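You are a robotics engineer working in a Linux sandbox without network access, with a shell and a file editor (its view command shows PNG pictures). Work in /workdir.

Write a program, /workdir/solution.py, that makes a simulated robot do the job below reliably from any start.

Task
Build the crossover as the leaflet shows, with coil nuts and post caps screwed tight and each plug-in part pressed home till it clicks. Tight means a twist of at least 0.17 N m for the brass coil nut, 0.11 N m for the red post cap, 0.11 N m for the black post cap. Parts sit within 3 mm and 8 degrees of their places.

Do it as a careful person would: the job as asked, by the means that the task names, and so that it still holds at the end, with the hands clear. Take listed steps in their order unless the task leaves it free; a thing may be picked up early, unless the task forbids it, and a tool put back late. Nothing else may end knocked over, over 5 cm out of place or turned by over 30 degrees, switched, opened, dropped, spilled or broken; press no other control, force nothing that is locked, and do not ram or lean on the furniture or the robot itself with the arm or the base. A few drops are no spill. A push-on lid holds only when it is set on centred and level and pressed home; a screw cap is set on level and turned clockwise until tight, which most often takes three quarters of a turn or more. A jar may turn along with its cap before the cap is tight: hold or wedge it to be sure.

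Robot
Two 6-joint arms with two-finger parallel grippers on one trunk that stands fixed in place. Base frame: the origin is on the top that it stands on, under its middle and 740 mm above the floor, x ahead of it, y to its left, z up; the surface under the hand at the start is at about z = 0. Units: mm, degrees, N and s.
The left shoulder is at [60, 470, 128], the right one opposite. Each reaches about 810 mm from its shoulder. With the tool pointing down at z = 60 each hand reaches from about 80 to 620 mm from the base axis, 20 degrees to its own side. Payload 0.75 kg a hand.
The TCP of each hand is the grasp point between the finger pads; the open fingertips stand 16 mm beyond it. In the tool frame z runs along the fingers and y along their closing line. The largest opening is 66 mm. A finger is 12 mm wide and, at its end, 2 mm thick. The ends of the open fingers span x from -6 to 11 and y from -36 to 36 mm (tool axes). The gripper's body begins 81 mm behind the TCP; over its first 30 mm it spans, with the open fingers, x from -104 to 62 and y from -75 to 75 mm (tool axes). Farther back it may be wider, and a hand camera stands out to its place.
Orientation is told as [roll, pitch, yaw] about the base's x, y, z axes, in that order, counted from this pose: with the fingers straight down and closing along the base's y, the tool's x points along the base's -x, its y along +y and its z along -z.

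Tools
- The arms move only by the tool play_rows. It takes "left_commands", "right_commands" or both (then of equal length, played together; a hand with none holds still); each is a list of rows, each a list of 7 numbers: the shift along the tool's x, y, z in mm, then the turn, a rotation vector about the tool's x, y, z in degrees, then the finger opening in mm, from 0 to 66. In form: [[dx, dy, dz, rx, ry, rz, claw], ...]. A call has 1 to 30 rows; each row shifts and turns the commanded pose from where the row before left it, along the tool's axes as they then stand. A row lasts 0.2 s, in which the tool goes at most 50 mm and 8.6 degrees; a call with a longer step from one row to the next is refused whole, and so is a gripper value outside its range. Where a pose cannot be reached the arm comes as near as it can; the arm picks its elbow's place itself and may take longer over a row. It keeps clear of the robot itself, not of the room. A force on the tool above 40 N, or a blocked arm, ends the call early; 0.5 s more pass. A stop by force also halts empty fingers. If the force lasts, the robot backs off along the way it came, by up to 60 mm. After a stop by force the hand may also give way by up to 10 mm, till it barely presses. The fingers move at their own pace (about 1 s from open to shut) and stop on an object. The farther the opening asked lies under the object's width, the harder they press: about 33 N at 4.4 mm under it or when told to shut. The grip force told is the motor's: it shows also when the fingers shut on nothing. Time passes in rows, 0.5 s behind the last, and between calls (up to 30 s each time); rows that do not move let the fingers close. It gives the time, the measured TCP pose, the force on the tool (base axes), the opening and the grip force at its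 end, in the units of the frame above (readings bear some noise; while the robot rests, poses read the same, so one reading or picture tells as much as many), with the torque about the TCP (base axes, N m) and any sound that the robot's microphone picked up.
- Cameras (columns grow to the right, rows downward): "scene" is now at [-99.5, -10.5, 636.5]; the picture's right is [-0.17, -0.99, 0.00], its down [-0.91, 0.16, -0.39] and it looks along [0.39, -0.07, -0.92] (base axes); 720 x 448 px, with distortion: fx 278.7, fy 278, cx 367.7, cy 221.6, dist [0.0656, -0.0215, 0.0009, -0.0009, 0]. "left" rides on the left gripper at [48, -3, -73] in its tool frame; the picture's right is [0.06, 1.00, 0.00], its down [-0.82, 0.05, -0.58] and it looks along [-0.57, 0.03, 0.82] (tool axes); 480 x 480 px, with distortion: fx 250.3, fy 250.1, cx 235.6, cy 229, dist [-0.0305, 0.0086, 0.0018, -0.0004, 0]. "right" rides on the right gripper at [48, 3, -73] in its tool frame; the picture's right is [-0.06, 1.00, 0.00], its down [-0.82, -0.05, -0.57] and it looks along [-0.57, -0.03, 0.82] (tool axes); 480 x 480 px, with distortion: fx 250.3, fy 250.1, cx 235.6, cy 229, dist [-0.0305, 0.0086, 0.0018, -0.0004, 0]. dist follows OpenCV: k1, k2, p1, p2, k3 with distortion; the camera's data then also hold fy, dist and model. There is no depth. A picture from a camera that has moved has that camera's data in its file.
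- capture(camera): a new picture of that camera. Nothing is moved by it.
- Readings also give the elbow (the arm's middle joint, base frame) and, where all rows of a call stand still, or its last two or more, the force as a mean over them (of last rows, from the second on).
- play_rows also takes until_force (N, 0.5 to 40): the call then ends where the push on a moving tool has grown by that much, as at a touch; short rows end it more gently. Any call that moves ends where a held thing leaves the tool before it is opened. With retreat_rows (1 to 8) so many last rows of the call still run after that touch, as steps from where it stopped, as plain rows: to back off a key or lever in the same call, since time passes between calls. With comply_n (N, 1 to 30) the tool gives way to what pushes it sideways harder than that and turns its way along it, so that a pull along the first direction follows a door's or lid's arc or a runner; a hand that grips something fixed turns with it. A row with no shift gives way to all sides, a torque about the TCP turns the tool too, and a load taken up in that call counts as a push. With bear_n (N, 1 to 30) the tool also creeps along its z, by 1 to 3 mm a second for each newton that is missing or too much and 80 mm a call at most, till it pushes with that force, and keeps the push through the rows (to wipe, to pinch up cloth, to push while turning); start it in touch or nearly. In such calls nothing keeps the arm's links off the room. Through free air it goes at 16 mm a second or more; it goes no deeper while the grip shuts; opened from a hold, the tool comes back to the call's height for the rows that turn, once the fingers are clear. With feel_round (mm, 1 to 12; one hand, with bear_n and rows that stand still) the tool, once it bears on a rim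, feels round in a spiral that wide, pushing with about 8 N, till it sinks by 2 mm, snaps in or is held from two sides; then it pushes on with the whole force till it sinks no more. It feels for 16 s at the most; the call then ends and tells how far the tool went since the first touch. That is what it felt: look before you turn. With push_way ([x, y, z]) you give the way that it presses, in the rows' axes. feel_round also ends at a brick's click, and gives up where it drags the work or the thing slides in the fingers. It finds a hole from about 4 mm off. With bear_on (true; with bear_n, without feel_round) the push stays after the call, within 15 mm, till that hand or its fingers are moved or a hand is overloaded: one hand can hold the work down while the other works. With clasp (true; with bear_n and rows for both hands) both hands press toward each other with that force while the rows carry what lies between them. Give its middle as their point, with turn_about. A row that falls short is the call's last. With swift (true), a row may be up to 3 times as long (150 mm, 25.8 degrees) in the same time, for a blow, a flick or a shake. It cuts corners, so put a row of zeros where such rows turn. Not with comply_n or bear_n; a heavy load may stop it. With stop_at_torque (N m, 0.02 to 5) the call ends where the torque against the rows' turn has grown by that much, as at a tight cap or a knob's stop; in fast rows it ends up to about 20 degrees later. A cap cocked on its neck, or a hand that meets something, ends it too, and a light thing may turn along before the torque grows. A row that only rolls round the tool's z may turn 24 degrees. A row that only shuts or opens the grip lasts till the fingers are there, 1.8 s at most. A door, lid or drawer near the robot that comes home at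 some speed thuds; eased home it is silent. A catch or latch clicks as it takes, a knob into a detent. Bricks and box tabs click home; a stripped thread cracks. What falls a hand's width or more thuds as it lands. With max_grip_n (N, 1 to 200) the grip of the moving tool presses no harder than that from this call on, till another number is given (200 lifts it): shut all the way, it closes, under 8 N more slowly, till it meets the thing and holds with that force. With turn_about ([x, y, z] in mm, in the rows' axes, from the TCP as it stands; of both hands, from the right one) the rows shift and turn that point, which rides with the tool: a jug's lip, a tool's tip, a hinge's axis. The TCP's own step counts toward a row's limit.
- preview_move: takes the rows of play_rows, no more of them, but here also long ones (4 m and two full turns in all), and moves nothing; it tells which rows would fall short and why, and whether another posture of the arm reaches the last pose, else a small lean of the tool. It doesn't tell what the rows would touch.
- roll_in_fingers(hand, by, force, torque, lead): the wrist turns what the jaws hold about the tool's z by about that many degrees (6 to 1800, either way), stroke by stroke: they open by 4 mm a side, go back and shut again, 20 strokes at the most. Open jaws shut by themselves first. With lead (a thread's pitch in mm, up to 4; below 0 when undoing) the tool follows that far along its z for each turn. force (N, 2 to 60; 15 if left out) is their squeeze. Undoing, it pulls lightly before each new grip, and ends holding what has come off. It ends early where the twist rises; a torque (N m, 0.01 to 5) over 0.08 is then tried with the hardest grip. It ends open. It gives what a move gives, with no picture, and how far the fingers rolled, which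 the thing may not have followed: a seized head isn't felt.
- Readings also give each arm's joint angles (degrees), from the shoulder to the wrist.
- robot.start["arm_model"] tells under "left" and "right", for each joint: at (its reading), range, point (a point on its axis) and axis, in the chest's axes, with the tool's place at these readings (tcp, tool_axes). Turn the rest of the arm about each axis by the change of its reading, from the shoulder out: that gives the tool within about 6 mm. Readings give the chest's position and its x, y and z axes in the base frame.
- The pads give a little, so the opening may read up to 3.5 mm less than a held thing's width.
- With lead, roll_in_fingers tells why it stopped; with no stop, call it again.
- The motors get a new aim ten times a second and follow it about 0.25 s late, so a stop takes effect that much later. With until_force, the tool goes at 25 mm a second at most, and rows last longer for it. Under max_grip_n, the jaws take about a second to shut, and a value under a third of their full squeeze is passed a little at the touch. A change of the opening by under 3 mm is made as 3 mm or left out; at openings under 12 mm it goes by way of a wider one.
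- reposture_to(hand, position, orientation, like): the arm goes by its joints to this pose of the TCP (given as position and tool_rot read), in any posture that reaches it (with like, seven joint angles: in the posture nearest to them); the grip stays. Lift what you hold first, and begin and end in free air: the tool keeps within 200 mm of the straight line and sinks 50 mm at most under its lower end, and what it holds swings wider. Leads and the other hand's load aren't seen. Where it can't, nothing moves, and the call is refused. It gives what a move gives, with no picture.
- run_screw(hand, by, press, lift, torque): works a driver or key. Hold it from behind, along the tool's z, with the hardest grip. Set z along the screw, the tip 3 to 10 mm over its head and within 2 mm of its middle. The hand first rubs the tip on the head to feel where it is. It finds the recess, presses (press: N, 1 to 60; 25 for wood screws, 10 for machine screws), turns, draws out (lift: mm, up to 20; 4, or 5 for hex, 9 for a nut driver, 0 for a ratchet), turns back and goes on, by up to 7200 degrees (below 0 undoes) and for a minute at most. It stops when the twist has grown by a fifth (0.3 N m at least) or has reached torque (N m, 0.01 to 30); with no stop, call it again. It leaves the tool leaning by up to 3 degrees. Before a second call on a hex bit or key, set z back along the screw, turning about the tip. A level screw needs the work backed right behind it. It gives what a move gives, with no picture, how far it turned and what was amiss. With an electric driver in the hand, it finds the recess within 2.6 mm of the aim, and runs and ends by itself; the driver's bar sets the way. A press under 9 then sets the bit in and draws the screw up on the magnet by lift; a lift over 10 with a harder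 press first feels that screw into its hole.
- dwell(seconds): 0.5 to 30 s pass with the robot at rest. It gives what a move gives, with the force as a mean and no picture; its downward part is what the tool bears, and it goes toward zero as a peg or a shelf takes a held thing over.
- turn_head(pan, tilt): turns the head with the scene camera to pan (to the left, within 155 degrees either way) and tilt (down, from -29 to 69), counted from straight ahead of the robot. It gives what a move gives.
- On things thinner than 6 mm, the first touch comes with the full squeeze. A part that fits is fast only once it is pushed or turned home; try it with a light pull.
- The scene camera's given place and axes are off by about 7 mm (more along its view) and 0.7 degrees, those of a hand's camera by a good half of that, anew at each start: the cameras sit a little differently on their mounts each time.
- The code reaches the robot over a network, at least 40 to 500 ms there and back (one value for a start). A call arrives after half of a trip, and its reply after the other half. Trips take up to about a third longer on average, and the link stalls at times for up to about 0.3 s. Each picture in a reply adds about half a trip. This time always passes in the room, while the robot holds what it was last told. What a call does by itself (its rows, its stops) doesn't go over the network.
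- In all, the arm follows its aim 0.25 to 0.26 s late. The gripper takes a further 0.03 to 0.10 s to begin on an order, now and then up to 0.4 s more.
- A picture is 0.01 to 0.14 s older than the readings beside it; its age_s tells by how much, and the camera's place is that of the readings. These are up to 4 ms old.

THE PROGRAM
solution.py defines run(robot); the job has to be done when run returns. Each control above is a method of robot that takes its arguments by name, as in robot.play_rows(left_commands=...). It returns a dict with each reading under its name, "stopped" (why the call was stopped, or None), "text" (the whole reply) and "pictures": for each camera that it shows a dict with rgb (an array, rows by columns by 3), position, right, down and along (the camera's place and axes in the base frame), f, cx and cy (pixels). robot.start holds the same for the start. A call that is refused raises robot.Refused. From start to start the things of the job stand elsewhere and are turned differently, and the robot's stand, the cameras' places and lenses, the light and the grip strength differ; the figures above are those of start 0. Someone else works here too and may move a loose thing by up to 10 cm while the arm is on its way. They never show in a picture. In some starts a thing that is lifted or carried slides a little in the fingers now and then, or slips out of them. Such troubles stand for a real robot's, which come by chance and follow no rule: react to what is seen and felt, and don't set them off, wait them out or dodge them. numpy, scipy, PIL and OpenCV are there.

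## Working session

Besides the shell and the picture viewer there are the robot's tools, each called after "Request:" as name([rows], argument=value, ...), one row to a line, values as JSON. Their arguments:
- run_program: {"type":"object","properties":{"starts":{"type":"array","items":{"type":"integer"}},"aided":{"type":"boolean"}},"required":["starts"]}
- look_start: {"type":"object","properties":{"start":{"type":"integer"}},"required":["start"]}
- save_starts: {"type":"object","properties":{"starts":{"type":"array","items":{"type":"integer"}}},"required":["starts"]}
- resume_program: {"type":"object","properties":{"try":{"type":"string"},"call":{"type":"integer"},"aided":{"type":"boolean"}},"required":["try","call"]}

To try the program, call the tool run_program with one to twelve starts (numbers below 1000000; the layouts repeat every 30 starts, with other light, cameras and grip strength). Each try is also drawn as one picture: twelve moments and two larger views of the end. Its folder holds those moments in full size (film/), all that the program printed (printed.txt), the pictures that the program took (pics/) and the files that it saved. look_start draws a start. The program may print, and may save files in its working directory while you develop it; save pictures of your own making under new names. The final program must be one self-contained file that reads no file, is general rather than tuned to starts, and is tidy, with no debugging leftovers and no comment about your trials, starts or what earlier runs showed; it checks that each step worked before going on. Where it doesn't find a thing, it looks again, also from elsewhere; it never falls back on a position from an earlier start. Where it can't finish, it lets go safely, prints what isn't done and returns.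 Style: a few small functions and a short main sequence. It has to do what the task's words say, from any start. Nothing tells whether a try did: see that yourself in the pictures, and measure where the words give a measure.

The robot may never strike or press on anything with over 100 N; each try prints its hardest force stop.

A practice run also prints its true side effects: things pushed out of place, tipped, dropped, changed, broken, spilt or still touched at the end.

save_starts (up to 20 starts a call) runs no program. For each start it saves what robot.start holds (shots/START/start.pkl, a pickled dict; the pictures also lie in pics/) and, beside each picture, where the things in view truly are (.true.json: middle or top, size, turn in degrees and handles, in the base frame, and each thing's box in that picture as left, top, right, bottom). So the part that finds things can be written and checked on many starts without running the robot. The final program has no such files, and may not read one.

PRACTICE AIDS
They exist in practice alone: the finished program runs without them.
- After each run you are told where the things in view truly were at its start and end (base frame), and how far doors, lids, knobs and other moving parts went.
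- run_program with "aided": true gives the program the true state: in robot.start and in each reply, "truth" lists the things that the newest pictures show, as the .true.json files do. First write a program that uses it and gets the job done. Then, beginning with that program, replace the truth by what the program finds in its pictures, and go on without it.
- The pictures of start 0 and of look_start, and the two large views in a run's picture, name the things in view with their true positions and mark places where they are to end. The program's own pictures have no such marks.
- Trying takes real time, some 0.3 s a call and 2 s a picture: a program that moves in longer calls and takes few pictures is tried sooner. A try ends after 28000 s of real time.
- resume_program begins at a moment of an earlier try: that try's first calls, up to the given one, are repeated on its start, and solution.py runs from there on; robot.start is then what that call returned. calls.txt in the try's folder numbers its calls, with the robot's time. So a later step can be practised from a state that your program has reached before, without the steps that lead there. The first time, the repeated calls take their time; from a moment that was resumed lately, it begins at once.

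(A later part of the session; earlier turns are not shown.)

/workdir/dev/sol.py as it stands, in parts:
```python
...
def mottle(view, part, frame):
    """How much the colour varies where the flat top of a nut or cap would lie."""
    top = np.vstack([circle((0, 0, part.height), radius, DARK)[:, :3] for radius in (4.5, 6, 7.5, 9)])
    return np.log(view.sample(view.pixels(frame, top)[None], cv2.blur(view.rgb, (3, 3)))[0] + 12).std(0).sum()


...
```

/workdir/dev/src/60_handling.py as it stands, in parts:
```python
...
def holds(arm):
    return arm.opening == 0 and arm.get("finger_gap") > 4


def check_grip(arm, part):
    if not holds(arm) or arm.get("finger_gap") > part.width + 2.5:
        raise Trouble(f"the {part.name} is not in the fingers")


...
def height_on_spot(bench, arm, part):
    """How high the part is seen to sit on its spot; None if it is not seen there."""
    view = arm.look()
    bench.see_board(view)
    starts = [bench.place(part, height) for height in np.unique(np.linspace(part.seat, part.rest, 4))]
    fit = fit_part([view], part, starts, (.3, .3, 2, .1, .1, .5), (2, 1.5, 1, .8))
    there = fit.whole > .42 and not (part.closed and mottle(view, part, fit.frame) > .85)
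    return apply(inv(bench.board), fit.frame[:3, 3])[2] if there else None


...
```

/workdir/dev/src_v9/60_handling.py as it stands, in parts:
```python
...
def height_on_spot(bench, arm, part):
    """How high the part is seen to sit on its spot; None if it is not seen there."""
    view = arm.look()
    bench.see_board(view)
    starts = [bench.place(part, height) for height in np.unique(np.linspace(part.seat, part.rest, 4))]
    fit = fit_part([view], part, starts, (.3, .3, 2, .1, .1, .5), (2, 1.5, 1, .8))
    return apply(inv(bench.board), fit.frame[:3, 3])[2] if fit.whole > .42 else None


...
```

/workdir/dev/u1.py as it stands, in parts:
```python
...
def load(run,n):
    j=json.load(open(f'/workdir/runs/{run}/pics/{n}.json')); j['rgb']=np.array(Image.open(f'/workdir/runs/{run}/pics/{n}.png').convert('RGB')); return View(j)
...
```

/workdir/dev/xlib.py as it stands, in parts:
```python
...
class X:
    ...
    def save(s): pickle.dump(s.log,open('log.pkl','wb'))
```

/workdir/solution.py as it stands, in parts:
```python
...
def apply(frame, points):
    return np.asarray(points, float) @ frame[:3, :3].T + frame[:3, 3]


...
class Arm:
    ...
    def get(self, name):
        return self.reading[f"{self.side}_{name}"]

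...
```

```bash
cd /workdir/dev; python3 - <<'E'
import pickle, collections, numpy as np
D=pickle.load(open('u2.pkl','rb')); G=collections.defaultdict(list)
for d in D: G[d['part'][0],d['part'][3]].append(d['gap'])
for k,g in G.items(): print(k,np.percentile(g,[0,2,50,100]))
p='src/60_handling.py'; s=open(p).read()
s=s.replace('''    there = fit.whole > .42 and not (part.closed and mottle(view, part, fit.frame) > .85)
    return apply(inv(bench.board), fit.frame[:3, 3])[2] if there else None''','''    return apply(inv(bench.board), fit.frame[:3, 3])[2] if fit.whole > .42 else None''')
s=s.replace('''    if not holds(arm) or arm.get("finger_gap") > part.width + 2.5:''','''    if not (holds(arm) and part.width / 2 < arm.get("finger_gap") <= part.width + 2.5):''')
open(p,'w').write(s)
E
./build.sh; python3 lint.py; diff final_v9.py ../solution.py
```

```text
('large coil', 54) [51.9   52.072 53.5   53.6  ]
('small coil', 40) [38.1   38.356 39.1   39.3  ]
('brass coil nut', 24) [22.8 22.8 23.8 23.9]
('red post cap', 21.5) [19.8   19.884 20.7   21.2  ]
('black post cap', 21.5) [18.9 18.9 20.7 21.1]
('blue plug-in capacitor', 21) [19.1 19.2 19.4 19.8]
('red capacitor', 16) [14.8 14.8 14.9 15. ]
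('yellow capacitor', 17) [14.7 14.7 14.8 15. ]
('white resistor', 16) [14.7 14.7 14.8 15. ]
('green resistor', 16) [14.7 14.7 14.8 15. ]
('orange fuse', 16) [14.7 14.7 14.8 15. ]
unused {'run'}
long [] 1335 lines
321a322,327
> def mottle(view, part, frame):
>     """How much the colour varies where the flat top of a nut or cap would lie."""
>     top = np.vstack([circle((0, 0, part.height), radius, DARK)[:, :3] for radius in (4.5, 6, 7.5, 9)])
>     return np.log(view.sample(view.pixels(frame, top)[None], cv2.blur(view.rgb, (3, 3)))[0] + 12).std(0).sum()
> 
> 
850c856
<     if not holds(arm) or arm.get("finger_gap") > part.width + 2.5:
---
>     if not (holds(arm) and part.width / 2 < arm.get("finger_gap") <= part.width + 2.5):
913a920,921
>     if part.kind == "thread":
>         starts = [min(starts, key=lambda start: mottle(view, part, start))]
918,919c926,929
<     clearly = slid.whole > 1.2 * stayed.whole and (norm(change[:3]) > 3.5 or abs(change[4]) > 10)
<     return seen if slid.whole > .4 and (clearly or part.rolls) else held
---
>     better = (mottle(view, part, slid.frame) < .75 * mottle(view, part, stayed.frame) if part.kind == "thread"
>               else slid.whole > max(.4, 1.2 * stayed.whole))
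>     clearly = better and (norm(change[:3]) > 3.5 or abs(change[4]) > 10)
>     return seen if clearly or part.rolls and slid.whole > .4 else held
1291a1302
>                 on_spot = part.kind == "thread"
```

```bash
cd /workdir/dev; cp -r src src_v10; cp ../solution.py final_v10.py; cmp ../solution.py final_v10.py
```

```text
(no output)
```

Request:
run_program(starts=[432,510,512,515,517,518,520,522,527,534,536,539], aided=false)

```text
start 432: the program ran to its end; ended at 978 s after 555 calls; force stops 0; side effects: none; picture: runs/055_start432/film.png
truly, at the start (base frame, mm): large coil middle [350.0, 327.0, 18.0], turned -90.0 degrees; small coil middle [350.0, 239.0, 15.0], turned -90.0 degrees; brass coil nut middle [278.0, 325.0, 12.0], turned -90.0 degrees; brass coil nut middle [278.0, 245.0, 12.0], turned -90.0 degrees; blue plug-in capacitor middle [345.0, -304.0, 37.0], turned -104.0 degrees; red capacitor middle [225.0, -275.0, 32.0], turned -104.0 degrees; yellow capacitor middle [285.0, -290.0, 27.0], turned -104.0 degrees; white resistor middle [364.0, -226.0, 25.0], turned -104.0 degrees; green resistor middle [243.0, -197.0, 24.0], turned -104.0 degrees; orange fuse middle [304.0, -212.0, 27.0], turned -104.0 degrees; red post cap middle [218.0, 245.0, 15.0], turned -90.0 degrees; black post cap middle [218.0, 325.0, 15.0], turned -90.0 degrees; grey parts tray middle [294.0, -251.0, 10.0], turned -104.0 degrees; crossover board middle [290.0, 25.0, 29.0], turned -90.0 degrees; crossover leaflet middle [544.0, 48.0, 133.0], turned -91.0 degrees; blue parts tray middle [290.0, 285.0, 7.0], turned -90.0 degrees
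truly, at the end (base frame, mm): large coil middle [325.0, 114.0, 35.0], turned -90.0 degrees; small coil middle [325.0, -65.0, 32.0], turned -90.0 degrees; brass coil nut middle [325.0, 113.0, 54.0], turned -109.0 degrees; brass coil nut middle [325.0, -65.0, 48.0], turned -108.0 degrees; blue plug-in capacitor middle [341.0, 47.0, 40.0], turned -90.0 degrees; red capacitor middle [341.0, -5.0, 35.0], turned -90.0 degrees; yellow capacitor middle [289.0, 47.0, 30.0], turned -90.0 degrees; white resistor middle [289.0, -5.0, 28.0], turned -90.0 degrees; green resistor middle [237.0, -5.0, 27.0], turned -90.0 degrees; orange fuse middle [237.0, -65.0, 30.0], turned -90.0 degrees; red post cap middle [237.0, 131.0, 40.0], turned -90.0 degrees; black post cap middle [237.0, 74.0, 40.0], turned -90.0 degrees; grey parts tray middle [295.0, -250.0, 10.0], turned -104.0 degrees; blue parts tray middle [290.0, 285.0, 7.0], turned -90.0 degrees; red grille cloth middle [386.0, 507.0, 21.0], its own corners [[403.0, 596.0, 1.0], [467.0, 499.0, 1.0], [287.0, 453.0, 1.0], [318.0, 501.0, 37.0]], 23% lying open; crossover board middle [289.0, 25.0, 29.0], turned -90.0 degrees
The crossover is built.

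start 510: the program ran to its end; ended at 1148 s after 634 calls; force stops 0; side effects: none; picture: runs/055_start510/film.png
truly, at the start (base frame, mm): large coil middle [359.0, 322.0, 18.0], turned -93.0 degrees; small coil middle [355.0, 234.0, 15.0], turned -93.0 degrees; brass coil nut middle [287.0, 323.0, 12.0], turned -93.0 degrees; brass coil nut middle [283.0, 243.0, 12.0], turned -93.0 degrees; blue plug-in capacitor middle [338.0, -288.0, 37.0], turned -86.0 degrees; red capacitor middle [215.0, -296.0, 32.0], turned -86.0 degrees; yellow capacitor middle [276.0, -292.0, 27.0], turned -86.0 degrees; white resistor middle [333.0, -208.0, 25.0], turned -86.0 degrees; green resistor middle [209.0, -216.0, 24.0], turned -86.0 degrees; orange fuse middle [271.0, -212.0, 27.0], turned -86.0 degrees; red post cap middle [223.0, 246.0, 15.0], turned -93.0 degrees; black post cap middle [227.0, 326.0, 15.0], turned -93.0 degrees; crossover board middle [290.0, 25.0, 29.0], turned -90.0 degrees; blue parts tray middle [297.0, 283.0, 7.0], turned -93.0 degrees; crossover leaflet middle [554.0, 11.0, 133.0], turned -89.0 degrees; grey parts tray middle [274.0, -252.0, 10.0], turned -86.0 degrees
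truly, at the end (base frame, mm): large coil middle [325.0, 115.0, 35.0], turned -93.0 degrees; small coil middle [325.0, -65.0, 32.0], turned -94.0 degrees; brass coil nut middle [325.0, 114.0, 54.0], turned -121.0 degrees; brass coil nut middle [325.0, -64.0, 48.0], turned -112.0 degrees; blue plug-in capacitor middle [341.0, 48.0, 40.0], turned -90.0 degrees; red capacitor middle [341.0, -4.0, 35.0], turned -90.0 degrees; yellow capacitor middle [289.0, 48.0, 30.0], turned -90.0 degrees; white resistor middle [289.0, -4.0, 28.0], turned -90.0 degrees; green resistor middle [237.0, -4.0, 27.0], turned -90.0 degrees; orange fuse middle [237.0, -64.0, 30.0], turned -90.0 degrees; red post cap middle [237.0, 131.0, 40.0], turned -93.0 degrees; black post cap middle [237.0, 74.0, 40.0], turned -94.0 degrees; grey parts tray middle [274.0, -252.0, 10.0], turned -86.0 degrees; blue parts tray middle [297.0, 283.0, 7.0], turned -93.0 degrees; red grille cloth middle [386.0, 507.0, 21.0], its own corners [[403.0, 596.0, 1.0], [467.0, 500.0, 1.0], [287.0, 453.0, 1.0], [317.0, 501.0, 37.0]], 23% lying open; crossover board middle [289.0, 26.0, 29.0], turned -90.0 degrees
The crossover is built.

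start 512: the program ran to its end; ended at 1013 s after 557 calls; force stops 0; side effects: none; picture: runs/055_start512/film.png
truly, at the start (base frame, mm): large coil middle [358.0, 321.0, 18.0], turned -93.0 degrees; small coil middle [353.0, 233.0, 15.0], turned -93.0 degrees; brass coil nut middle [286.0, 323.0, 12.0], turned -93.0 degrees; brass coil nut middle [281.0, 243.0, 12.0], turned -93.0 degrees; blue plug-in capacitor middle [355.0, -275.0, 37.0], turned -81.0 degrees; red capacitor middle [232.0, -293.0, 32.0], turned -81.0 degrees; yellow capacitor middle [293.0, -284.0, 27.0], turned -81.0 degrees; white resistor middle [343.0, -195.0, 25.0], turned -81.0 degrees; green resistor middle [220.0, -214.0, 24.0], turned -81.0 degrees; orange fuse middle [281.0, -205.0, 27.0], turned -81.0 degrees; red post cap middle [221.0, 247.0, 15.0], turned -93.0 degrees; black post cap middle [226.0, 327.0, 15.0], turned -93.0 degrees; blue parts tray middle [296.0, 282.0, 7.0], turned -93.0 degrees; grey parts tray middle [287.0, -244.0, 10.0], turned -81.0 degrees; crossover board middle [290.0, 25.0, 29.0], turned -90.0 degrees; crossover leaflet middle [545.0, -8.0, 133.0], turned -87.0 degrees
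truly, at the end (base frame, mm): large coil middle [322.0, 115.0, 35.0], turned -94.0 degrees; small coil middle [324.0, -64.0, 32.0], turned -93.0 degrees; brass coil nut middle [322.0, 115.0, 54.0], turned -112.0 degrees; brass coil nut middle [324.0, -63.0, 48.0], turned -109.0 degrees; blue plug-in capacitor middle [339.0, 48.0, 40.0], turned -89.0 degrees; red capacitor middle [340.0, -4.0, 35.0], turned -89.0 degrees; yellow capacitor middle [287.0, 48.0, 30.0], turned -89.0 degrees; white resistor middle [288.0, -4.0, 28.0], turned -89.0 degrees; green resistor middle [236.0, -5.0, 27.0], turned -89.0 degrees; orange fuse middle [236.0, -65.0, 30.0], turned -89.0 degrees; red post cap middle [234.0, 131.0, 40.0], turned -93.0 degrees; black post cap middle [235.0, 74.0, 40.0], turned -93.0 degrees; blue parts tray middle [296.0, 282.0, 7.0], turned -93.0 degrees; grey parts tray middle [288.0, -244.0, 10.0], turned -81.0 degrees; red grille cloth middle [386.0, 507.0, 21.0], its own corners [[403.0, 596.0, 1.0], [467.0, 500.0, 1.0], [287.0, 453.0, 1.0], [317.0, 501.0, 37.0]], 23% lying open; crossover board middle [287.0, 26.0, 29.0], turned -89.0 degrees
The crossover is built.

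start 515: the program ran to its end; ended at 1341 s after 648 calls; force stops 0; side effects: none; picture: runs/055_start515/film.png
truly, at the start (base frame, mm): large coil middle [409.0, 330.0, 18.0], turned -92.0 degrees; small coil middle [406.0, 242.0, 15.0], turned -92.0 degrees; brass coil nut middle [337.0, 331.0, 12.0], turned -92.0 degrees; brass coil nut middle [334.0, 251.0, 12.0], turned -92.0 degrees; blue plug-in capacitor middle [396.0, -282.0, 37.0], turned -85.0 degrees; red capacitor middle [272.0, -292.0, 32.0], turned -85.0 degrees; yellow capacitor middle [334.0, -287.0, 27.0], turned -85.0 degrees; white resistor middle [390.0, -202.0, 25.0], turned -85.0 degrees; green resistor middle [266.0, -212.0, 24.0], turned -85.0 degrees; orange fuse middle [328.0, -207.0, 27.0], turned -85.0 degrees; red post cap middle [274.0, 253.0, 15.0], turned -92.0 degrees; black post cap middle [278.0, 333.0, 15.0], turned -92.0 degrees; grey parts tray middle [331.0, -247.0, 10.0], turned -85.0 degrees; blue parts tray middle [348.0, 290.0, 7.0], turned -92.0 degrees; crossover board middle [340.0, 25.0, 29.0], turned -90.0 degrees; crossover leaflet middle [595.0, 43.0, 133.0], turned -94.0 degrees
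truly, at the end (base frame, mm): large coil middle [373.0, 114.0, 35.0], turned -93.0 degrees; small coil middle [372.0, -65.0, 32.0], turned -102.0 degrees; brass coil nut middle [374.0, 114.0, 54.0], turned -110.0 degrees; brass coil nut middle [372.0, -64.0, 48.0], turned -109.0 degrees; blue plug-in capacitor middle [389.0, 47.0, 40.0], turned -90.0 degrees; red capacitor middle [389.0, -4.0, 36.0], turned -90.0 degrees; yellow capacitor middle [337.0, 48.0, 30.0], turned -90.0 degrees; white resistor middle [337.0, -4.0, 28.0], turned -90.0 degrees; green resistor middle [285.0, -4.0, 27.0], turned -90.0 degrees; orange fuse middle [284.0, -64.0, 29.0], turned -90.0 degrees; red post cap middle [286.0, 131.0, 40.0], turned -94.0 degrees; black post cap middle [285.0, 74.0, 40.0], turned -98.0 degrees; grey parts tray middle [331.0, -247.0, 10.0], turned -85.0 degrees; blue parts tray middle [348.0, 290.0, 7.0], turned -92.0 degrees; red grille cloth middle [436.0, 507.0, 21.0], its own corners [[453.0, 596.0, 1.0], [517.0, 499.0, 1.0], [337.0, 453.0, 1.0], [368.0, 501.0, 37.0]], 23% lying open; crossover board middle [337.0, 26.0, 29.0], turned -90.0 degrees
The crossover is built.

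start 517: the program ran to its end; ended at 1078 s after 606 calls; force stops 0; side effects: none; picture: runs/055_start517/film.png
truly, at the start (base frame, mm): large coil middle [355.0, 323.0, 18.0], turned -91.0 degrees; small coil middle [353.0, 235.0, 15.0], turned -91.0 degrees; brass coil nut middle [283.0, 323.0, 12.0], turned -91.0 degrees; brass coil nut middle [281.0, 243.0, 12.0], turned -91.0 degrees; blue plug-in capacitor middle [347.0, -279.0, 37.0], turned -88.0 degrees; red capacitor middle [223.0, -283.0, 32.0], turned -88.0 degrees; yellow capacitor middle [285.0, -281.0, 27.0], turned -88.0 degrees; white resistor middle [344.0, -199.0, 25.0], turned -88.0 degrees; green resistor middle [220.0, -203.0, 24.0], turned -88.0 degrees; orange fuse middle [282.0, -201.0, 27.0], turned -88.0 degrees; red post cap middle [221.0, 244.0, 15.0], turned -91.0 degrees; black post cap middle [223.0, 324.0, 15.0], turned -91.0 degrees; grey parts tray middle [284.0, -241.0, 10.0], turned -88.0 degrees; crossover board middle [290.0, 25.0, 29.0], turned -90.0 degrees; blue parts tray middle [294.0, 282.0, 7.0], turned -91.0 degrees; crossover leaflet middle [561.0, 50.0, 133.0], turned -89.0 degrees
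truly, at the end (base frame, mm): large coil middle [325.0, 113.0, 35.0], turned -92.0 degrees; small coil middle [325.0, -65.0, 32.0], turned -94.0 degrees; brass coil nut middle [326.0, 113.0, 54.0], turned -108.0 degrees; brass coil nut middle [325.0, -65.0, 48.0], turned -116.0 degrees; red capacitor middle [341.0, -6.0, 35.0], turned -90.0 degrees; white resistor middle [289.0, -6.0, 28.0], turned -90.0 degrees; green resistor middle [237.0, -5.0, 27.0], turned -90.0 degrees; orange fuse middle [237.0, -66.0, 30.0], turned -90.0 degrees; red post cap middle [238.0, 130.0, 40.0], turned -92.0 degrees; black post cap middle [237.0, 73.0, 40.0], turned -109.0 degrees; blue parts tray middle [294.0, 282.0, 7.0], turned -91.0 degrees; grey parts tray middle [284.0, -241.0, 10.0], turned -88.0 degrees; red grille cloth middle [386.0, 507.0, 21.0], its own corners [[403.0, 596.0, 1.0], [467.0, 499.0, 1.0], [287.0, 453.0, 1.0], [318.0, 501.0, 37.0]], 23% lying open; crossover board middle [289.0, 25.0, 29.0], turned -90.0 degrees; crossover leaflet middle [561.0, 50.0, 133.0], turned -89.0 degrees
The crossover is built.

start 518: the program ran to its end; ended at 1462 s after 755 calls; force stops 0; side effects: none; picture: runs/055_start518/film.png
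truly, at the start (base frame, mm): large coil middle [396.0, 289.0, 18.0], turned -83.0 degrees; small coil middle [407.0, 201.0, 15.0], turned -83.0 degrees; brass coil nut middle [325.0, 278.0, 12.0], turned -83.0 degrees; brass coil nut middle [335.0, 199.0, 12.0], turned -83.0 degrees; blue plug-in capacitor middle [398.0, -324.0, 37.0], turned -84.0 degrees; red capacitor middle [275.0, -337.0, 32.0], turned -84.0 degrees; yellow capacitor middle [336.0, -330.0, 27.0], turned -84.0 degrees; white resistor middle [389.0, -244.0, 25.0], turned -84.0 degrees; green resistor middle [266.0, -258.0, 24.0], turned -84.0 degrees; orange fuse middle [327.0, -251.0, 27.0], turned -84.0 degrees; red post cap middle [275.0, 192.0, 15.0], turned -83.0 degrees; black post cap middle [265.0, 271.0, 15.0], turned -83.0 degrees; crossover board middle [340.0, -25.0, 29.0], turned -90.0 degrees; grey parts tray middle [332.0, -291.0, 10.0], turned -84.0 degrees; blue parts tray middle [342.0, 240.0, 7.0], turned -83.0 degrees; crossover leaflet middle [604.0, -35.0, 133.0], turned -87.0 degrees
truly, at the end (base frame, mm): large coil middle [374.0, 64.0, 35.0], turned -83.0 degrees; small coil middle [374.0, -115.0, 32.0], turned -82.0 degrees; brass coil nut middle [374.0, 63.0, 54.0], turned -95.0 degrees; brass coil nut middle [374.0, -115.0, 48.0], turned -17.0 degrees; blue plug-in capacitor middle [390.0, -3.0, 40.0], turned -90.0 degrees; red capacitor middle [390.0, -55.0, 35.0], turned -90.0 degrees; yellow capacitor middle [338.0, -3.0, 30.0], turned -90.0 degrees; white resistor middle [338.0, -55.0, 28.0], turned -90.0 degrees; green resistor middle [286.0, -55.0, 27.0], turned -90.0 degrees; orange fuse middle [286.0, -115.0, 30.0], turned -90.0 degrees; red post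 cap middle [286.0, 80.0, 40.0], turned -82.0 degrees; black post cap middle [286.0, 23.0, 40.0], turned -83.0 degrees; grey parts tray middle [332.0, -291.0, 10.0], turned -84.0 degrees; blue parts tray middle [342.0, 240.0, 7.0], turned -83.0 degrees; red grille cloth middle [436.0, 457.0, 21.0], its own corners [[453.0, 546.0, 1.0], [517.0, 449.0, 1.0], [337.0, 403.0, 1.0], [368.0, 451.0, 37.0]], 23% lying open; crossover board middle [338.0, -25.0, 29.0], turned -90.0 degrees
A step went wrong: stopped in row 6 (left hand): the held thing left the tool; the commanded pose is now the measured one.
A step went wrong: stopped in row 7 (right hand): the held thing left the tool; the commanded pose is now the measured one.
The crossover is built.

start 520: the program ran to its end; ended at 1092 s after 613 calls; force stops 0; side effects: none; picture: runs/055_start520/film.png
truly, at the start (base frame, mm): large coil middle [367.0, 339.0, 18.0], turned -90.0 degrees; small coil middle [367.0, 251.0, 15.0], turned -90.0 degrees; brass coil nut middle [295.0, 337.0, 12.0], turned -90.0 degrees; brass coil nut middle [295.0, 257.0, 12.0], turned -90.0 degrees; blue plug-in capacitor middle [339.0, -288.0, 37.0], turned -93.0 degrees; red capacitor middle [215.0, -281.0, 32.0], turned -93.0 degrees; yellow capacitor middle [277.0, -285.0, 27.0], turned -93.0 degrees; white resistor middle [343.0, -209.0, 25.0], turned -93.0 degrees; green resistor middle [219.0, -202.0, 24.0], turned -93.0 degrees; orange fuse middle [281.0, -205.0, 27.0], turned -93.0 degrees; red post cap middle [235.0, 257.0, 15.0], turned -90.0 degrees; black post cap middle [235.0, 337.0, 15.0], turned -90.0 degrees; crossover board middle [290.0, 25.0, 29.0], turned -90.0 degrees; grey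 parts tray middle [279.0, -245.0, 10.0], turned -93.0 degrees; blue parts tray middle [307.0, 297.0, 7.0], turned -90.0 degrees; crossover leaflet middle [551.0, 107.0, 133.0], turned -91.0 degrees
truly, at the end (base frame, mm): large coil middle [325.0, 114.0, 35.0], turned -91.0 degrees; small coil middle [325.0, -65.0, 32.0], turned -90.0 degrees; brass coil nut middle [325.0, 114.0, 54.0], turned -116.0 degrees; brass coil nut middle [325.0, -64.0, 48.0], turned -107.0 degrees; blue plug-in capacitor middle [341.0, 48.0, 40.0], turned -90.0 degrees; red capacitor middle [341.0, -4.0, 35.0], turned -90.0 degrees; yellow capacitor middle [289.0, 48.0, 30.0], turned -90.0 degrees; white resistor middle [289.0, -4.0, 28.0], turned -90.0 degrees; green resistor middle [237.0, -5.0, 27.0], turned -90.0 degrees; orange fuse middle [237.0, -64.0, 29.0], turned -90.0 degrees; red post cap middle [237.0, 131.0, 40.0], turned -90.0 degrees; black post cap middle [237.0, 74.0, 40.0], turned -90.0 degrees; grey parts tray middle [279.0, -245.0, 10.0], turned -93.0 degrees; blue parts tray middle [307.0, 297.0, 7.0], turned -90.0 degrees; red grille cloth middle [386.0, 507.0, 21.0], its own corners [[403.0, 596.0, 1.0], [467.0, 499.0, 1.0], [287.0, 453.0, 1.0], [318.0, 501.0, 37.0]], 23% lying open; crossover board middle [289.0, 26.0, 29.0], turned -90.0 degrees
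The crossover is built.

start 522: the program ran to its end; ended at 1035 s after 613 calls; force stops 0; side effects: none; picture: runs/055_start522/film.png
truly, at the start (base frame, mm): large coil middle [350.0, 327.0, 18.0], turned -90.0 degrees; small coil middle [350.0, 239.0, 15.0], turned -90.0 degrees; brass coil nut middle [278.0, 325.0, 12.0], turned -90.0 degrees; brass coil nut middle [278.0, 245.0, 12.0], turned -90.0 degrees; blue plug-in capacitor middle [345.0, -304.0, 37.0], turned -104.0 degrees; red capacitor middle [225.0, -275.0, 32.0], turned -104.0 degrees; yellow capacitor middle [285.0, -289.0, 27.0], turned -104.0 degrees; white resistor middle [364.0, -226.0, 25.0], turned -104.0 degrees; green resistor middle [243.0, -197.0, 24.0], turned -104.0 degrees; orange fuse middle [304.0, -212.0, 27.0], turned -104.0 degrees; red post cap middle [218.0, 245.0, 15.0], turned -90.0 degrees; black post cap middle [218.0, 325.0, 15.0], turned -90.0 degrees; crossover board middle [290.0, 25.0, 29.0], turned -90.0 degrees; blue parts tray middle [290.0, 285.0, 7.0], turned -90.0 degrees; grey parts tray middle [294.0, -251.0, 10.0], turned -104.0 degrees; crossover leaflet middle [544.0, 48.0, 133.0], turned -91.0 degrees
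truly, at the end (base frame, mm): large coil middle [324.0, 112.0, 35.0], turned -90.0 degrees; small coil middle [324.0, -66.0, 32.0], turned -90.0 degrees; brass coil nut middle [324.0, 113.0, 54.0], turned -107.0 degrees; brass coil nut middle [325.0, -65.0, 48.0], turned -108.0 degrees; blue plug-in capacitor middle [340.0, 47.0, 40.0], turned -90.0 degrees; red capacitor middle [340.0, -5.0, 35.0], turned -90.0 degrees; yellow capacitor middle [288.0, 47.0, 30.0], turned -90.0 degrees; white resistor middle [288.0, -5.0, 28.0], turned -90.0 degrees; green resistor middle [236.0, -6.0, 27.0], turned -90.0 degrees; orange fuse middle [237.0, -66.0, 30.0], turned -90.0 degrees; red post cap middle [236.0, 130.0, 40.0], turned -90.0 degrees; black post cap middle [236.0, 73.0, 40.0], turned -90.0 degrees; grey parts tray middle [295.0, -250.0, 10.0], turned -104.0 degrees; blue parts tray middle [290.0, 285.0, 7.0], turned -90.0 degrees; red grille cloth middle [386.0, 507.0, 21.0], its own corners [[403.0, 596.0, 1.0], [467.0, 500.0, 1.0], [287.0, 453.0, 1.0], [317.0, 501.0, 37.0]], 23% lying open; crossover board middle [288.0, 25.0, 29.0], turned -90.0 degrees
The crossover is built.

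start 527: the program ran to its end; ended at 1023 s after 545 calls; force stops 0; side effects: none; picture: runs/055_start527/film.png
truly, at the start (base frame, mm): large coil middle [353.0, 328.0, 18.0], turned -91.0 degrees; small coil middle [351.0, 240.0, 15.0], turned -91.0 degrees; brass coil nut middle [281.0, 327.0, 12.0], turned -91.0 degrees; brass coil nut middle [279.0, 247.0, 12.0], turned -91.0 degrees; blue plug-in capacitor middle [333.0, -287.0, 37.0], turned -93.0 degrees; red capacitor middle [209.0, -281.0, 32.0], turned -93.0 degrees; yellow capacitor middle [271.0, -284.0, 27.0], turned -93.0 degrees; white resistor middle [337.0, -207.0, 25.0], turned -93.0 degrees; green resistor middle [213.0, -201.0, 24.0], turned -93.0 degrees; orange fuse middle [275.0, -204.0, 27.0], turned -93.0 degrees; red post cap middle [219.0, 248.0, 15.0], turned -91.0 degrees; black post cap middle [221.0, 328.0, 15.0], turned -91.0 degrees; grey parts tray middle [273.0, -244.0, 10.0], turned -93.0 degrees; crossover board middle [290.0, 25.0, 29.0], turned -90.0 degrees; blue parts tray middle [292.0, 287.0, 7.0], turned -91.0 degrees; crossover leaflet middle [558.0, -3.0, 133.0], turned -90.0 degrees
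truly, at the end (base frame, mm): large coil middle [325.0, 114.0, 35.0], turned -92.0 degrees; small coil middle [325.0, -65.0, 32.0], turned -91.0 degrees; brass coil nut middle [326.0, 113.0, 54.0], turned -109.0 degrees; brass coil nut middle [325.0, -65.0, 48.0], turned -110.0 degrees; blue plug-in capacitor middle [342.0, 47.0, 40.0], turned -90.0 degrees; red capacitor middle [341.0, -5.0, 35.0], turned -90.0 degrees; yellow capacitor middle [290.0, 47.0, 30.0], turned -90.0 degrees; white resistor middle [289.0, -5.0, 28.0], turned -90.0 degrees; green resistor middle [237.0, -5.0, 27.0], turned -90.0 degrees; orange fuse middle [237.0, -65.0, 30.0], turned -90.0 degrees; red post cap middle [238.0, 130.0, 40.0], turned -91.0 degrees; black post cap middle [238.0, 73.0, 40.0], turned -91.0 degrees; grey parts tray middle [273.0, -244.0, 10.0], turned -93.0 degrees; blue parts tray middle [292.0, 287.0, 7.0], turned -91.0 degrees; red grille cloth middle [386.0, 507.0, 21.0], its own corners [[403.0, 596.0, 1.0], [467.0, 499.0, 1.0], [287.0, 453.0, 1.0], [318.0, 501.0, 37.0]], 23% lying open; crossover board middle [289.0, 25.0, 29.0], turned -90.0 degrees
The crossover is built.

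start 534: the program ran to its end; ended at 1098 s after 595 calls; force stops 0; side effects: none; picture: runs/055_start534/film.png
truly, at the start (base frame, mm): large coil middle [350.0, 327.0, 18.0], turned -90.0 degrees; small coil middle [350.0, 239.0, 15.0], turned -90.0 degrees; brass coil nut middle [278.0, 325.0, 12.0], turned -90.0 degrees; brass coil nut middle [278.0, 245.0, 12.0], turned -90.0 degrees; blue plug-in capacitor middle [336.0, -288.0, 37.0], turned -90.0 degrees; red capacitor middle [212.0, -288.0, 32.0], turned -90.0 degrees; yellow capacitor middle [274.0, -288.0, 27.0], turned -90.0 degrees; white resistor middle [336.0, -208.0, 25.0], turned -90.0 degrees; green resistor middle [212.0, -208.0, 24.0], turned -90.0 degrees; orange fuse middle [274.0, -208.0, 27.0], turned -90.0 degrees; red post cap middle [218.0, 245.0, 15.0], turned -90.0 degrees; black post cap middle [218.0, 325.0, 15.0], turned -90.0 degrees; crossover board middle [290.0, 25.0, 29.0], turned -90.0 degrees; blue parts tray middle [290.0, 285.0, 7.0], turned -90.0 degrees; grey parts tray middle [274.0, -248.0, 10.0], turned -90.0 degrees; crossover leaflet middle [555.0, 33.0, 133.0], turned -90.0 degrees
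truly, at the end (base frame, mm): large coil middle [324.0, 115.0, 35.0], turned -90.0 degrees; small coil middle [324.0, -64.0, 32.0], turned -90.0 degrees; brass coil nut middle [325.0, -64.0, 48.0], turned -109.0 degrees; brass coil nut middle [324.0, 114.0, 54.0], turned -107.0 degrees; white resistor middle [289.0, -4.0, 28.0], turned -90.0 degrees; green resistor middle [237.0, -4.0, 27.0], turned -90.0 degrees; orange fuse middle [237.0, -65.0, 30.0], turned -90.0 degrees; red post cap middle [236.0, 131.0, 40.0], turned -90.0 degrees; black post cap middle [236.0, 74.0, 40.0], turned -95.0 degrees; blue parts tray middle [290.0, 285.0, 7.0], turned -90.0 degrees; grey parts tray middle [274.0, -248.0, 10.0], turned -90.0 degrees; red grille cloth middle [386.0, 507.0, 21.0], its own corners [[403.0, 596.0, 1.0], [467.0, 500.0, 1.0], [287.0, 453.0, 1.0], [317.0, 501.0, 37.0]], 23% lying open; crossover board middle [289.0, 26.0, 29.0], turned -90.0 degrees; crossover leaflet middle [555.0, 33.0, 133.0], turned -90.0 degrees
The crossover is built.

start 536: the program ran to its end; ended at 1174 s after 607 calls; force stops 0; side effects: none; picture: runs/055_start536/film.png
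truly, at the start (base frame, mm): large coil middle [359.0, 331.0, 18.0], turned -88.0 degrees; small coil middle [363.0, 243.0, 15.0], turned -88.0 degrees; brass coil nut middle [287.0, 326.0, 12.0], turned -88.0 degrees; brass coil nut middle [290.0, 246.0, 12.0], turned -88.0 degrees; blue plug-in capacitor middle [349.0, -284.0, 37.0], turned -88.0 degrees; red capacitor middle [225.0, -289.0, 32.0], turned -88.0 degrees; yellow capacitor middle [287.0, -287.0, 27.0], turned -88.0 degrees; white resistor middle [346.0, -204.0, 25.0], turned -88.0 degrees; green resistor middle [222.0, -209.0, 24.0], turned -88.0 degrees; orange fuse middle [284.0, -207.0, 27.0], turned -88.0 degrees; red post cap middle [231.0, 244.0, 15.0], turned -88.0 degrees; black post cap middle [227.0, 324.0, 15.0], turned -88.0 degrees; blue parts tray middle [301.0, 287.0, 7.0], turned -88.0 degrees; crossover board middle [290.0, 25.0, 29.0], turned -90.0 degrees; grey parts tray middle [286.0, -247.0, 10.0], turned -88.0 degrees; crossover leaflet middle [549.0, 35.0, 133.0], turned -89.0 degrees
truly, at the end (base frame, mm): large coil middle [324.0, 114.0, 35.0], turned -88.0 degrees; small coil middle [325.0, -65.0, 32.0], turned -88.0 degrees; brass coil nut middle [324.0, 114.0, 54.0], turned -105.0 degrees; brass coil nut middle [325.0, -64.0, 48.0], turned -107.0 degrees; blue plug-in capacitor middle [341.0, 48.0, 40.0], turned -90.0 degrees; red capacitor middle [341.0, -5.0, 35.0], turned -90.0 degrees; yellow capacitor middle [289.0, 47.0, 30.0], turned -90.0 degrees; white resistor middle [289.0, -5.0, 28.0], turned -90.0 degrees; green resistor middle [237.0, -5.0, 27.0], turned -90.0 degrees; orange fuse middle [237.0, -65.0, 30.0], turned -90.0 degrees; red post cap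 middle [236.0, 130.0, 40.0], turned -87.0 degrees; black post cap middle [237.0, 73.0, 40.0], turned -88.0 degrees; blue parts tray middle [301.0, 287.0, 7.0], turned -88.0 degrees; grey parts tray middle [286.0, -246.0, 10.0], turned -88.0 degrees; red grille cloth middle [386.0, 507.0, 21.0], its own corners [[403.0, 596.0, 1.0], [467.0, 500.0, 1.0], [287.0, 453.0, 1.0], [317.0, 501.0, 37.0]], 23% lying open; crossover board middle [289.0, 26.0, 29.0], turned -90.0 degrees
The crossover is built.

start 539: the program ran to its end; ended at 1209 s after 717 calls; force stops 0; side effects: none; picture: runs/055_start539/film.png
truly, at the start (base frame, mm): large coil middle [350.0, 327.0, 18.0], turned -90.0 degrees; small coil middle [350.0, 239.0, 15.0], turned -90.0 degrees; brass coil nut middle [278.0, 325.0, 12.0], turned -90.0 degrees; brass coil nut middle [278.0, 245.0, 12.0], turned -90.0 degrees; blue plug-in capacitor middle [344.0, -300.0, 37.0], turned -90.0 degrees; red capacitor middle [220.0, -300.0, 32.0], turned -90.0 degrees; yellow capacitor middle [282.0, -300.0, 27.0], turned -90.0 degrees; white resistor middle [344.0, -220.0, 25.0], turned -90.0 degrees; green resistor middle [220.0, -220.0, 24.0], turned -90.0 degrees; orange fuse middle [282.0, -220.0, 27.0], turned -90.0 degrees; red post cap middle [218.0, 245.0, 15.0], turned -90.0 degrees; black post cap middle [218.0, 325.0, 15.0], turned -90.0 degrees; blue parts tray middle [290.0, 285.0, 7.0], turned -90.0 degrees; crossover board middle [290.0, 25.0, 29.0], turned -90.0 degrees; grey parts tray middle [282.0, -260.0, 10.0], turned -90.0 degrees; crossover leaflet middle [556.0, -30.0, 133.0], turned -92.0 degrees
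truly, at the end (base frame, mm): large coil middle [325.0, 115.0, 35.0], turned -91.0 degrees; small coil middle [324.0, -64.0, 32.0], turned -91.0 degrees; brass coil nut middle [325.0, -64.0, 48.0], turned -109.0 degrees; blue plug-in capacitor middle [341.0, 48.0, 40.0], turned -90.0 degrees; red capacitor middle [341.0, -4.0, 35.0], turned -90.0 degrees; yellow capacitor middle [289.0, 49.0, 30.0], turned -90.0 degrees; white resistor middle [289.0, -4.0, 28.0], turned -90.0 degrees; green resistor middle [237.0, -4.0, 27.0], turned -90.0 degrees; orange fuse middle [237.0, -64.0, 30.0], turned -90.0 degrees; red post cap middle [238.0, 132.0, 40.0], turned -90.0 degrees; black post cap middle [237.0, 75.0, 40.0], turned -87.0 degrees; grey parts tray middle [282.0, -260.0, 10.0], turned -90.0 degrees; blue parts tray middle [290.0, 285.0, 7.0], turned -90.0 degrees; red grille cloth middle [386.0, 507.0, 21.0], its own corners [[403.0, 596.0, 1.0], [467.0, 500.0, 1.0], [287.0, 453.0, 1.0], [317.0, 501.0, 37.0]], 23% lying open; crossover board middle [289.0, 26.0, 29.0], turned -90.0 degrees; crossover leaflet middle [556.0, -30.0, 133.0], turned -92.0 degrees
A step went wrong: the black post cap is no longer where it was.
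The crossover is built.
```

```bash
cd /workdir; cmp solution.py dev/final_v10.py && echo same; for n in 517 534 539 518 515; do tail -1 runs/055_start$n/calls.txt; ls runs/055_start$n/film | tr '\n' ' '; echo; ls runs/055_start$n/pics/*.png | tail -4; done
```

```text
same
606 1077.8 s play_rows
00_0s.png 01_46s.png 02_87s.png 03_131s.png 04_182s.png 05_258s.png 06_370s.png 07_511s.png 08_702s.png 09_825s.png 10_968s.png 11_1078s.png 
runs/055_start517/pics/635_right.png
runs/055_start517/pics/639_right.png
runs/055_start517/pics/641_right.png
runs/055_start517/pics/648_right.png
595 1098.4 s play_rows
00_0s.png 01_48s.png 02_91s.png 03_134s.png 04_195s.png 05_272s.png 06_341s.png 07_478s.png 08_656s.png 09_816s.png 10_955s.png 11_1098s.png 
runs/055_start534/pics/626_right.png
runs/055_start534/pics/630_right.png
runs/055_start534/pics/634_right.png
runs/055_start534/pics/636_right.png
717 1208.8 s play_rows
00_0s.png 01_44s.png 02_84s.png 03_143s.png 04_203s.png 05_285s.png 06_398s.png 07_549s.png 08_719s.png 09_888s.png 10_1036s.png 11_1209s.png 
runs/055_start539/pics/749_right.png
runs/055_start539/pics/753_right.png
runs/055_start539/pics/757_right.png
runs/055_start539/pics/759_right.png
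755 1461.7 s play_rows
00_0s.png 01_48s.png 02_105s.png 03_152s.png 04_238s.png 05_333s.png 06_525s.png 07_725s.png 08_899s.png 09_1052s.png 10_1297s.png 11_1462s.png 
runs/055_start518/pics/791_right.png
runs/055_start518/pics/793_right.png
runs/055_start518/pics/797_right.png
runs/055_start518/pics/799_right.png
648 1340.8 s play_rows
00_0s.png 01_46s.png 02_103s.png 03_148s.png 04_213s.png 05_336s.png 06_463s.png 07_710s.png 08_830s.png 09_977s.png 10_1208s.png 11_1341s.png 
runs/055_start515/pics/682_right.png
runs/055_start515/pics/685_right.png
runs/055_start515/pics/689_right.png
runs/055_start515/pics/691_right.png
```

View /workdir/runs/055_start534/film.png

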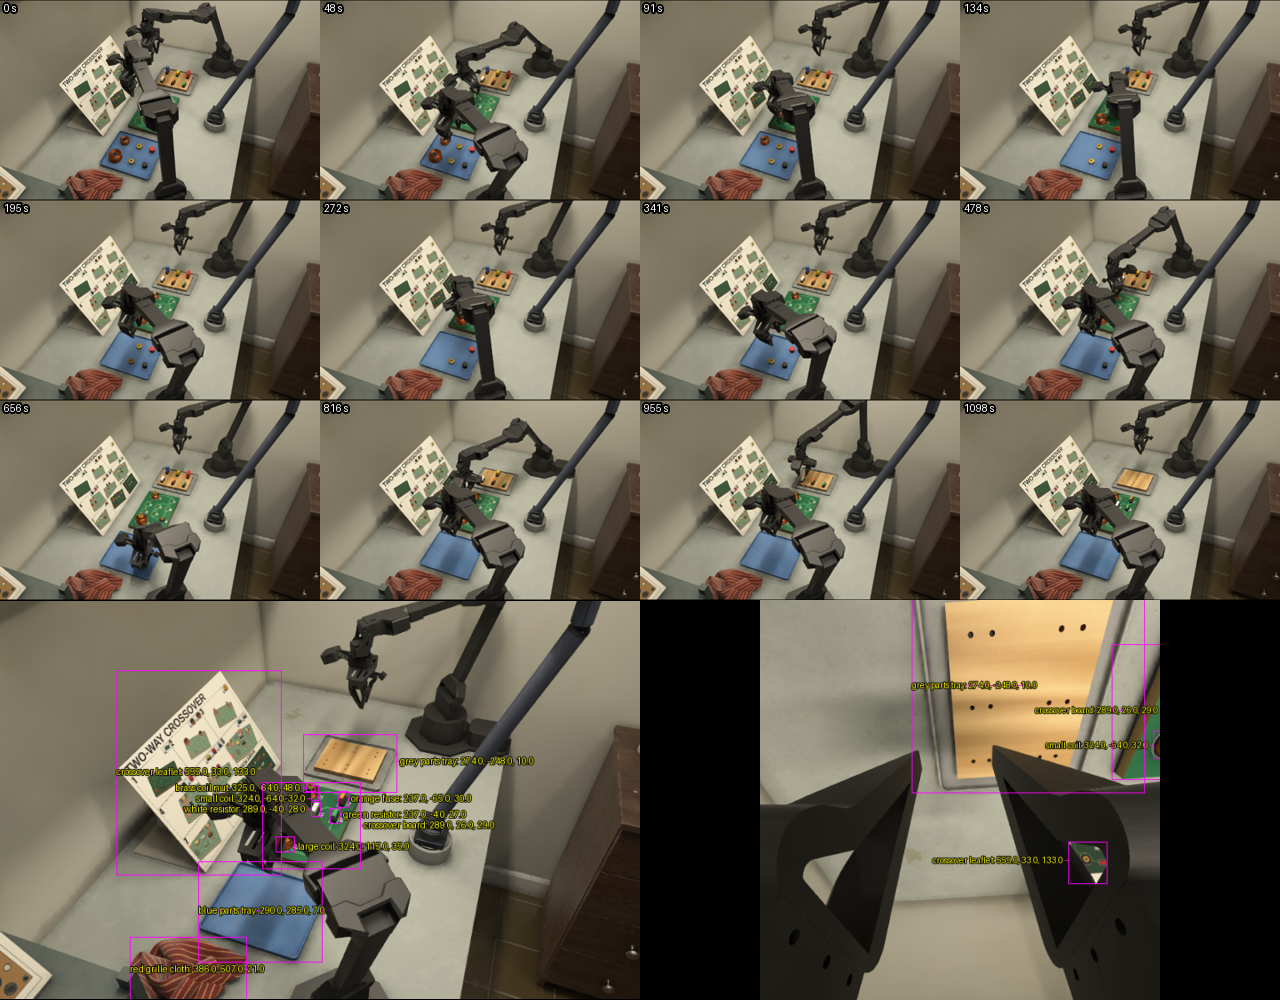

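```bash
cd /workdir; python3 - <<'E'
from PIL import Image, ImageDraw
import glob, json
W=Image.new('RGB',(4*480,3*480))
for i,n in enumerate((517,534,539,518)):
    P=sorted(glob.glob(f'runs/055_start{n}/pics/*_right.png'),key=lambda p:int(p.split('/')[-1].split('_')[0]))
    P=[p for p in P if json.load(open(p[:-3]+'json'))['position'][1]>-150]
    for j,p in enumerate((P[-5],P[-4],P[-2])):
        im=Image.open(p).convert('RGB').point(lambda v:min(255,int(255*(v/255)**.75)))
        ImageDraw.Draw(im).text((5,5),p[9:],fill=(255,255,0)); W.paste(im,(i*480,j*480))
W.save('/tmp/ends.png')
E
cat dev/xcheck.py | head -5; ls shots | tr '\n' ' '
```

```text
import glob, pickle, sys, traceback
np.set_printoptions(precision=2, suppress=True, linewidth=200)
class Past:
    def __init__(self, robot, start): self._r, self.start, self.Refused = robot, start, robot.Refused
0 1 10 11 12 13 14 15 16 17 18 19 2 20 21 210 215 218 22 220 222 224 225 226 229 23 235 237 239 24 25 26 27 28 29 3 30 301 302 309 31 311 313 318 32 33 34 35 36 37 38 39 4 45 5 52 6 7 8 9 
```

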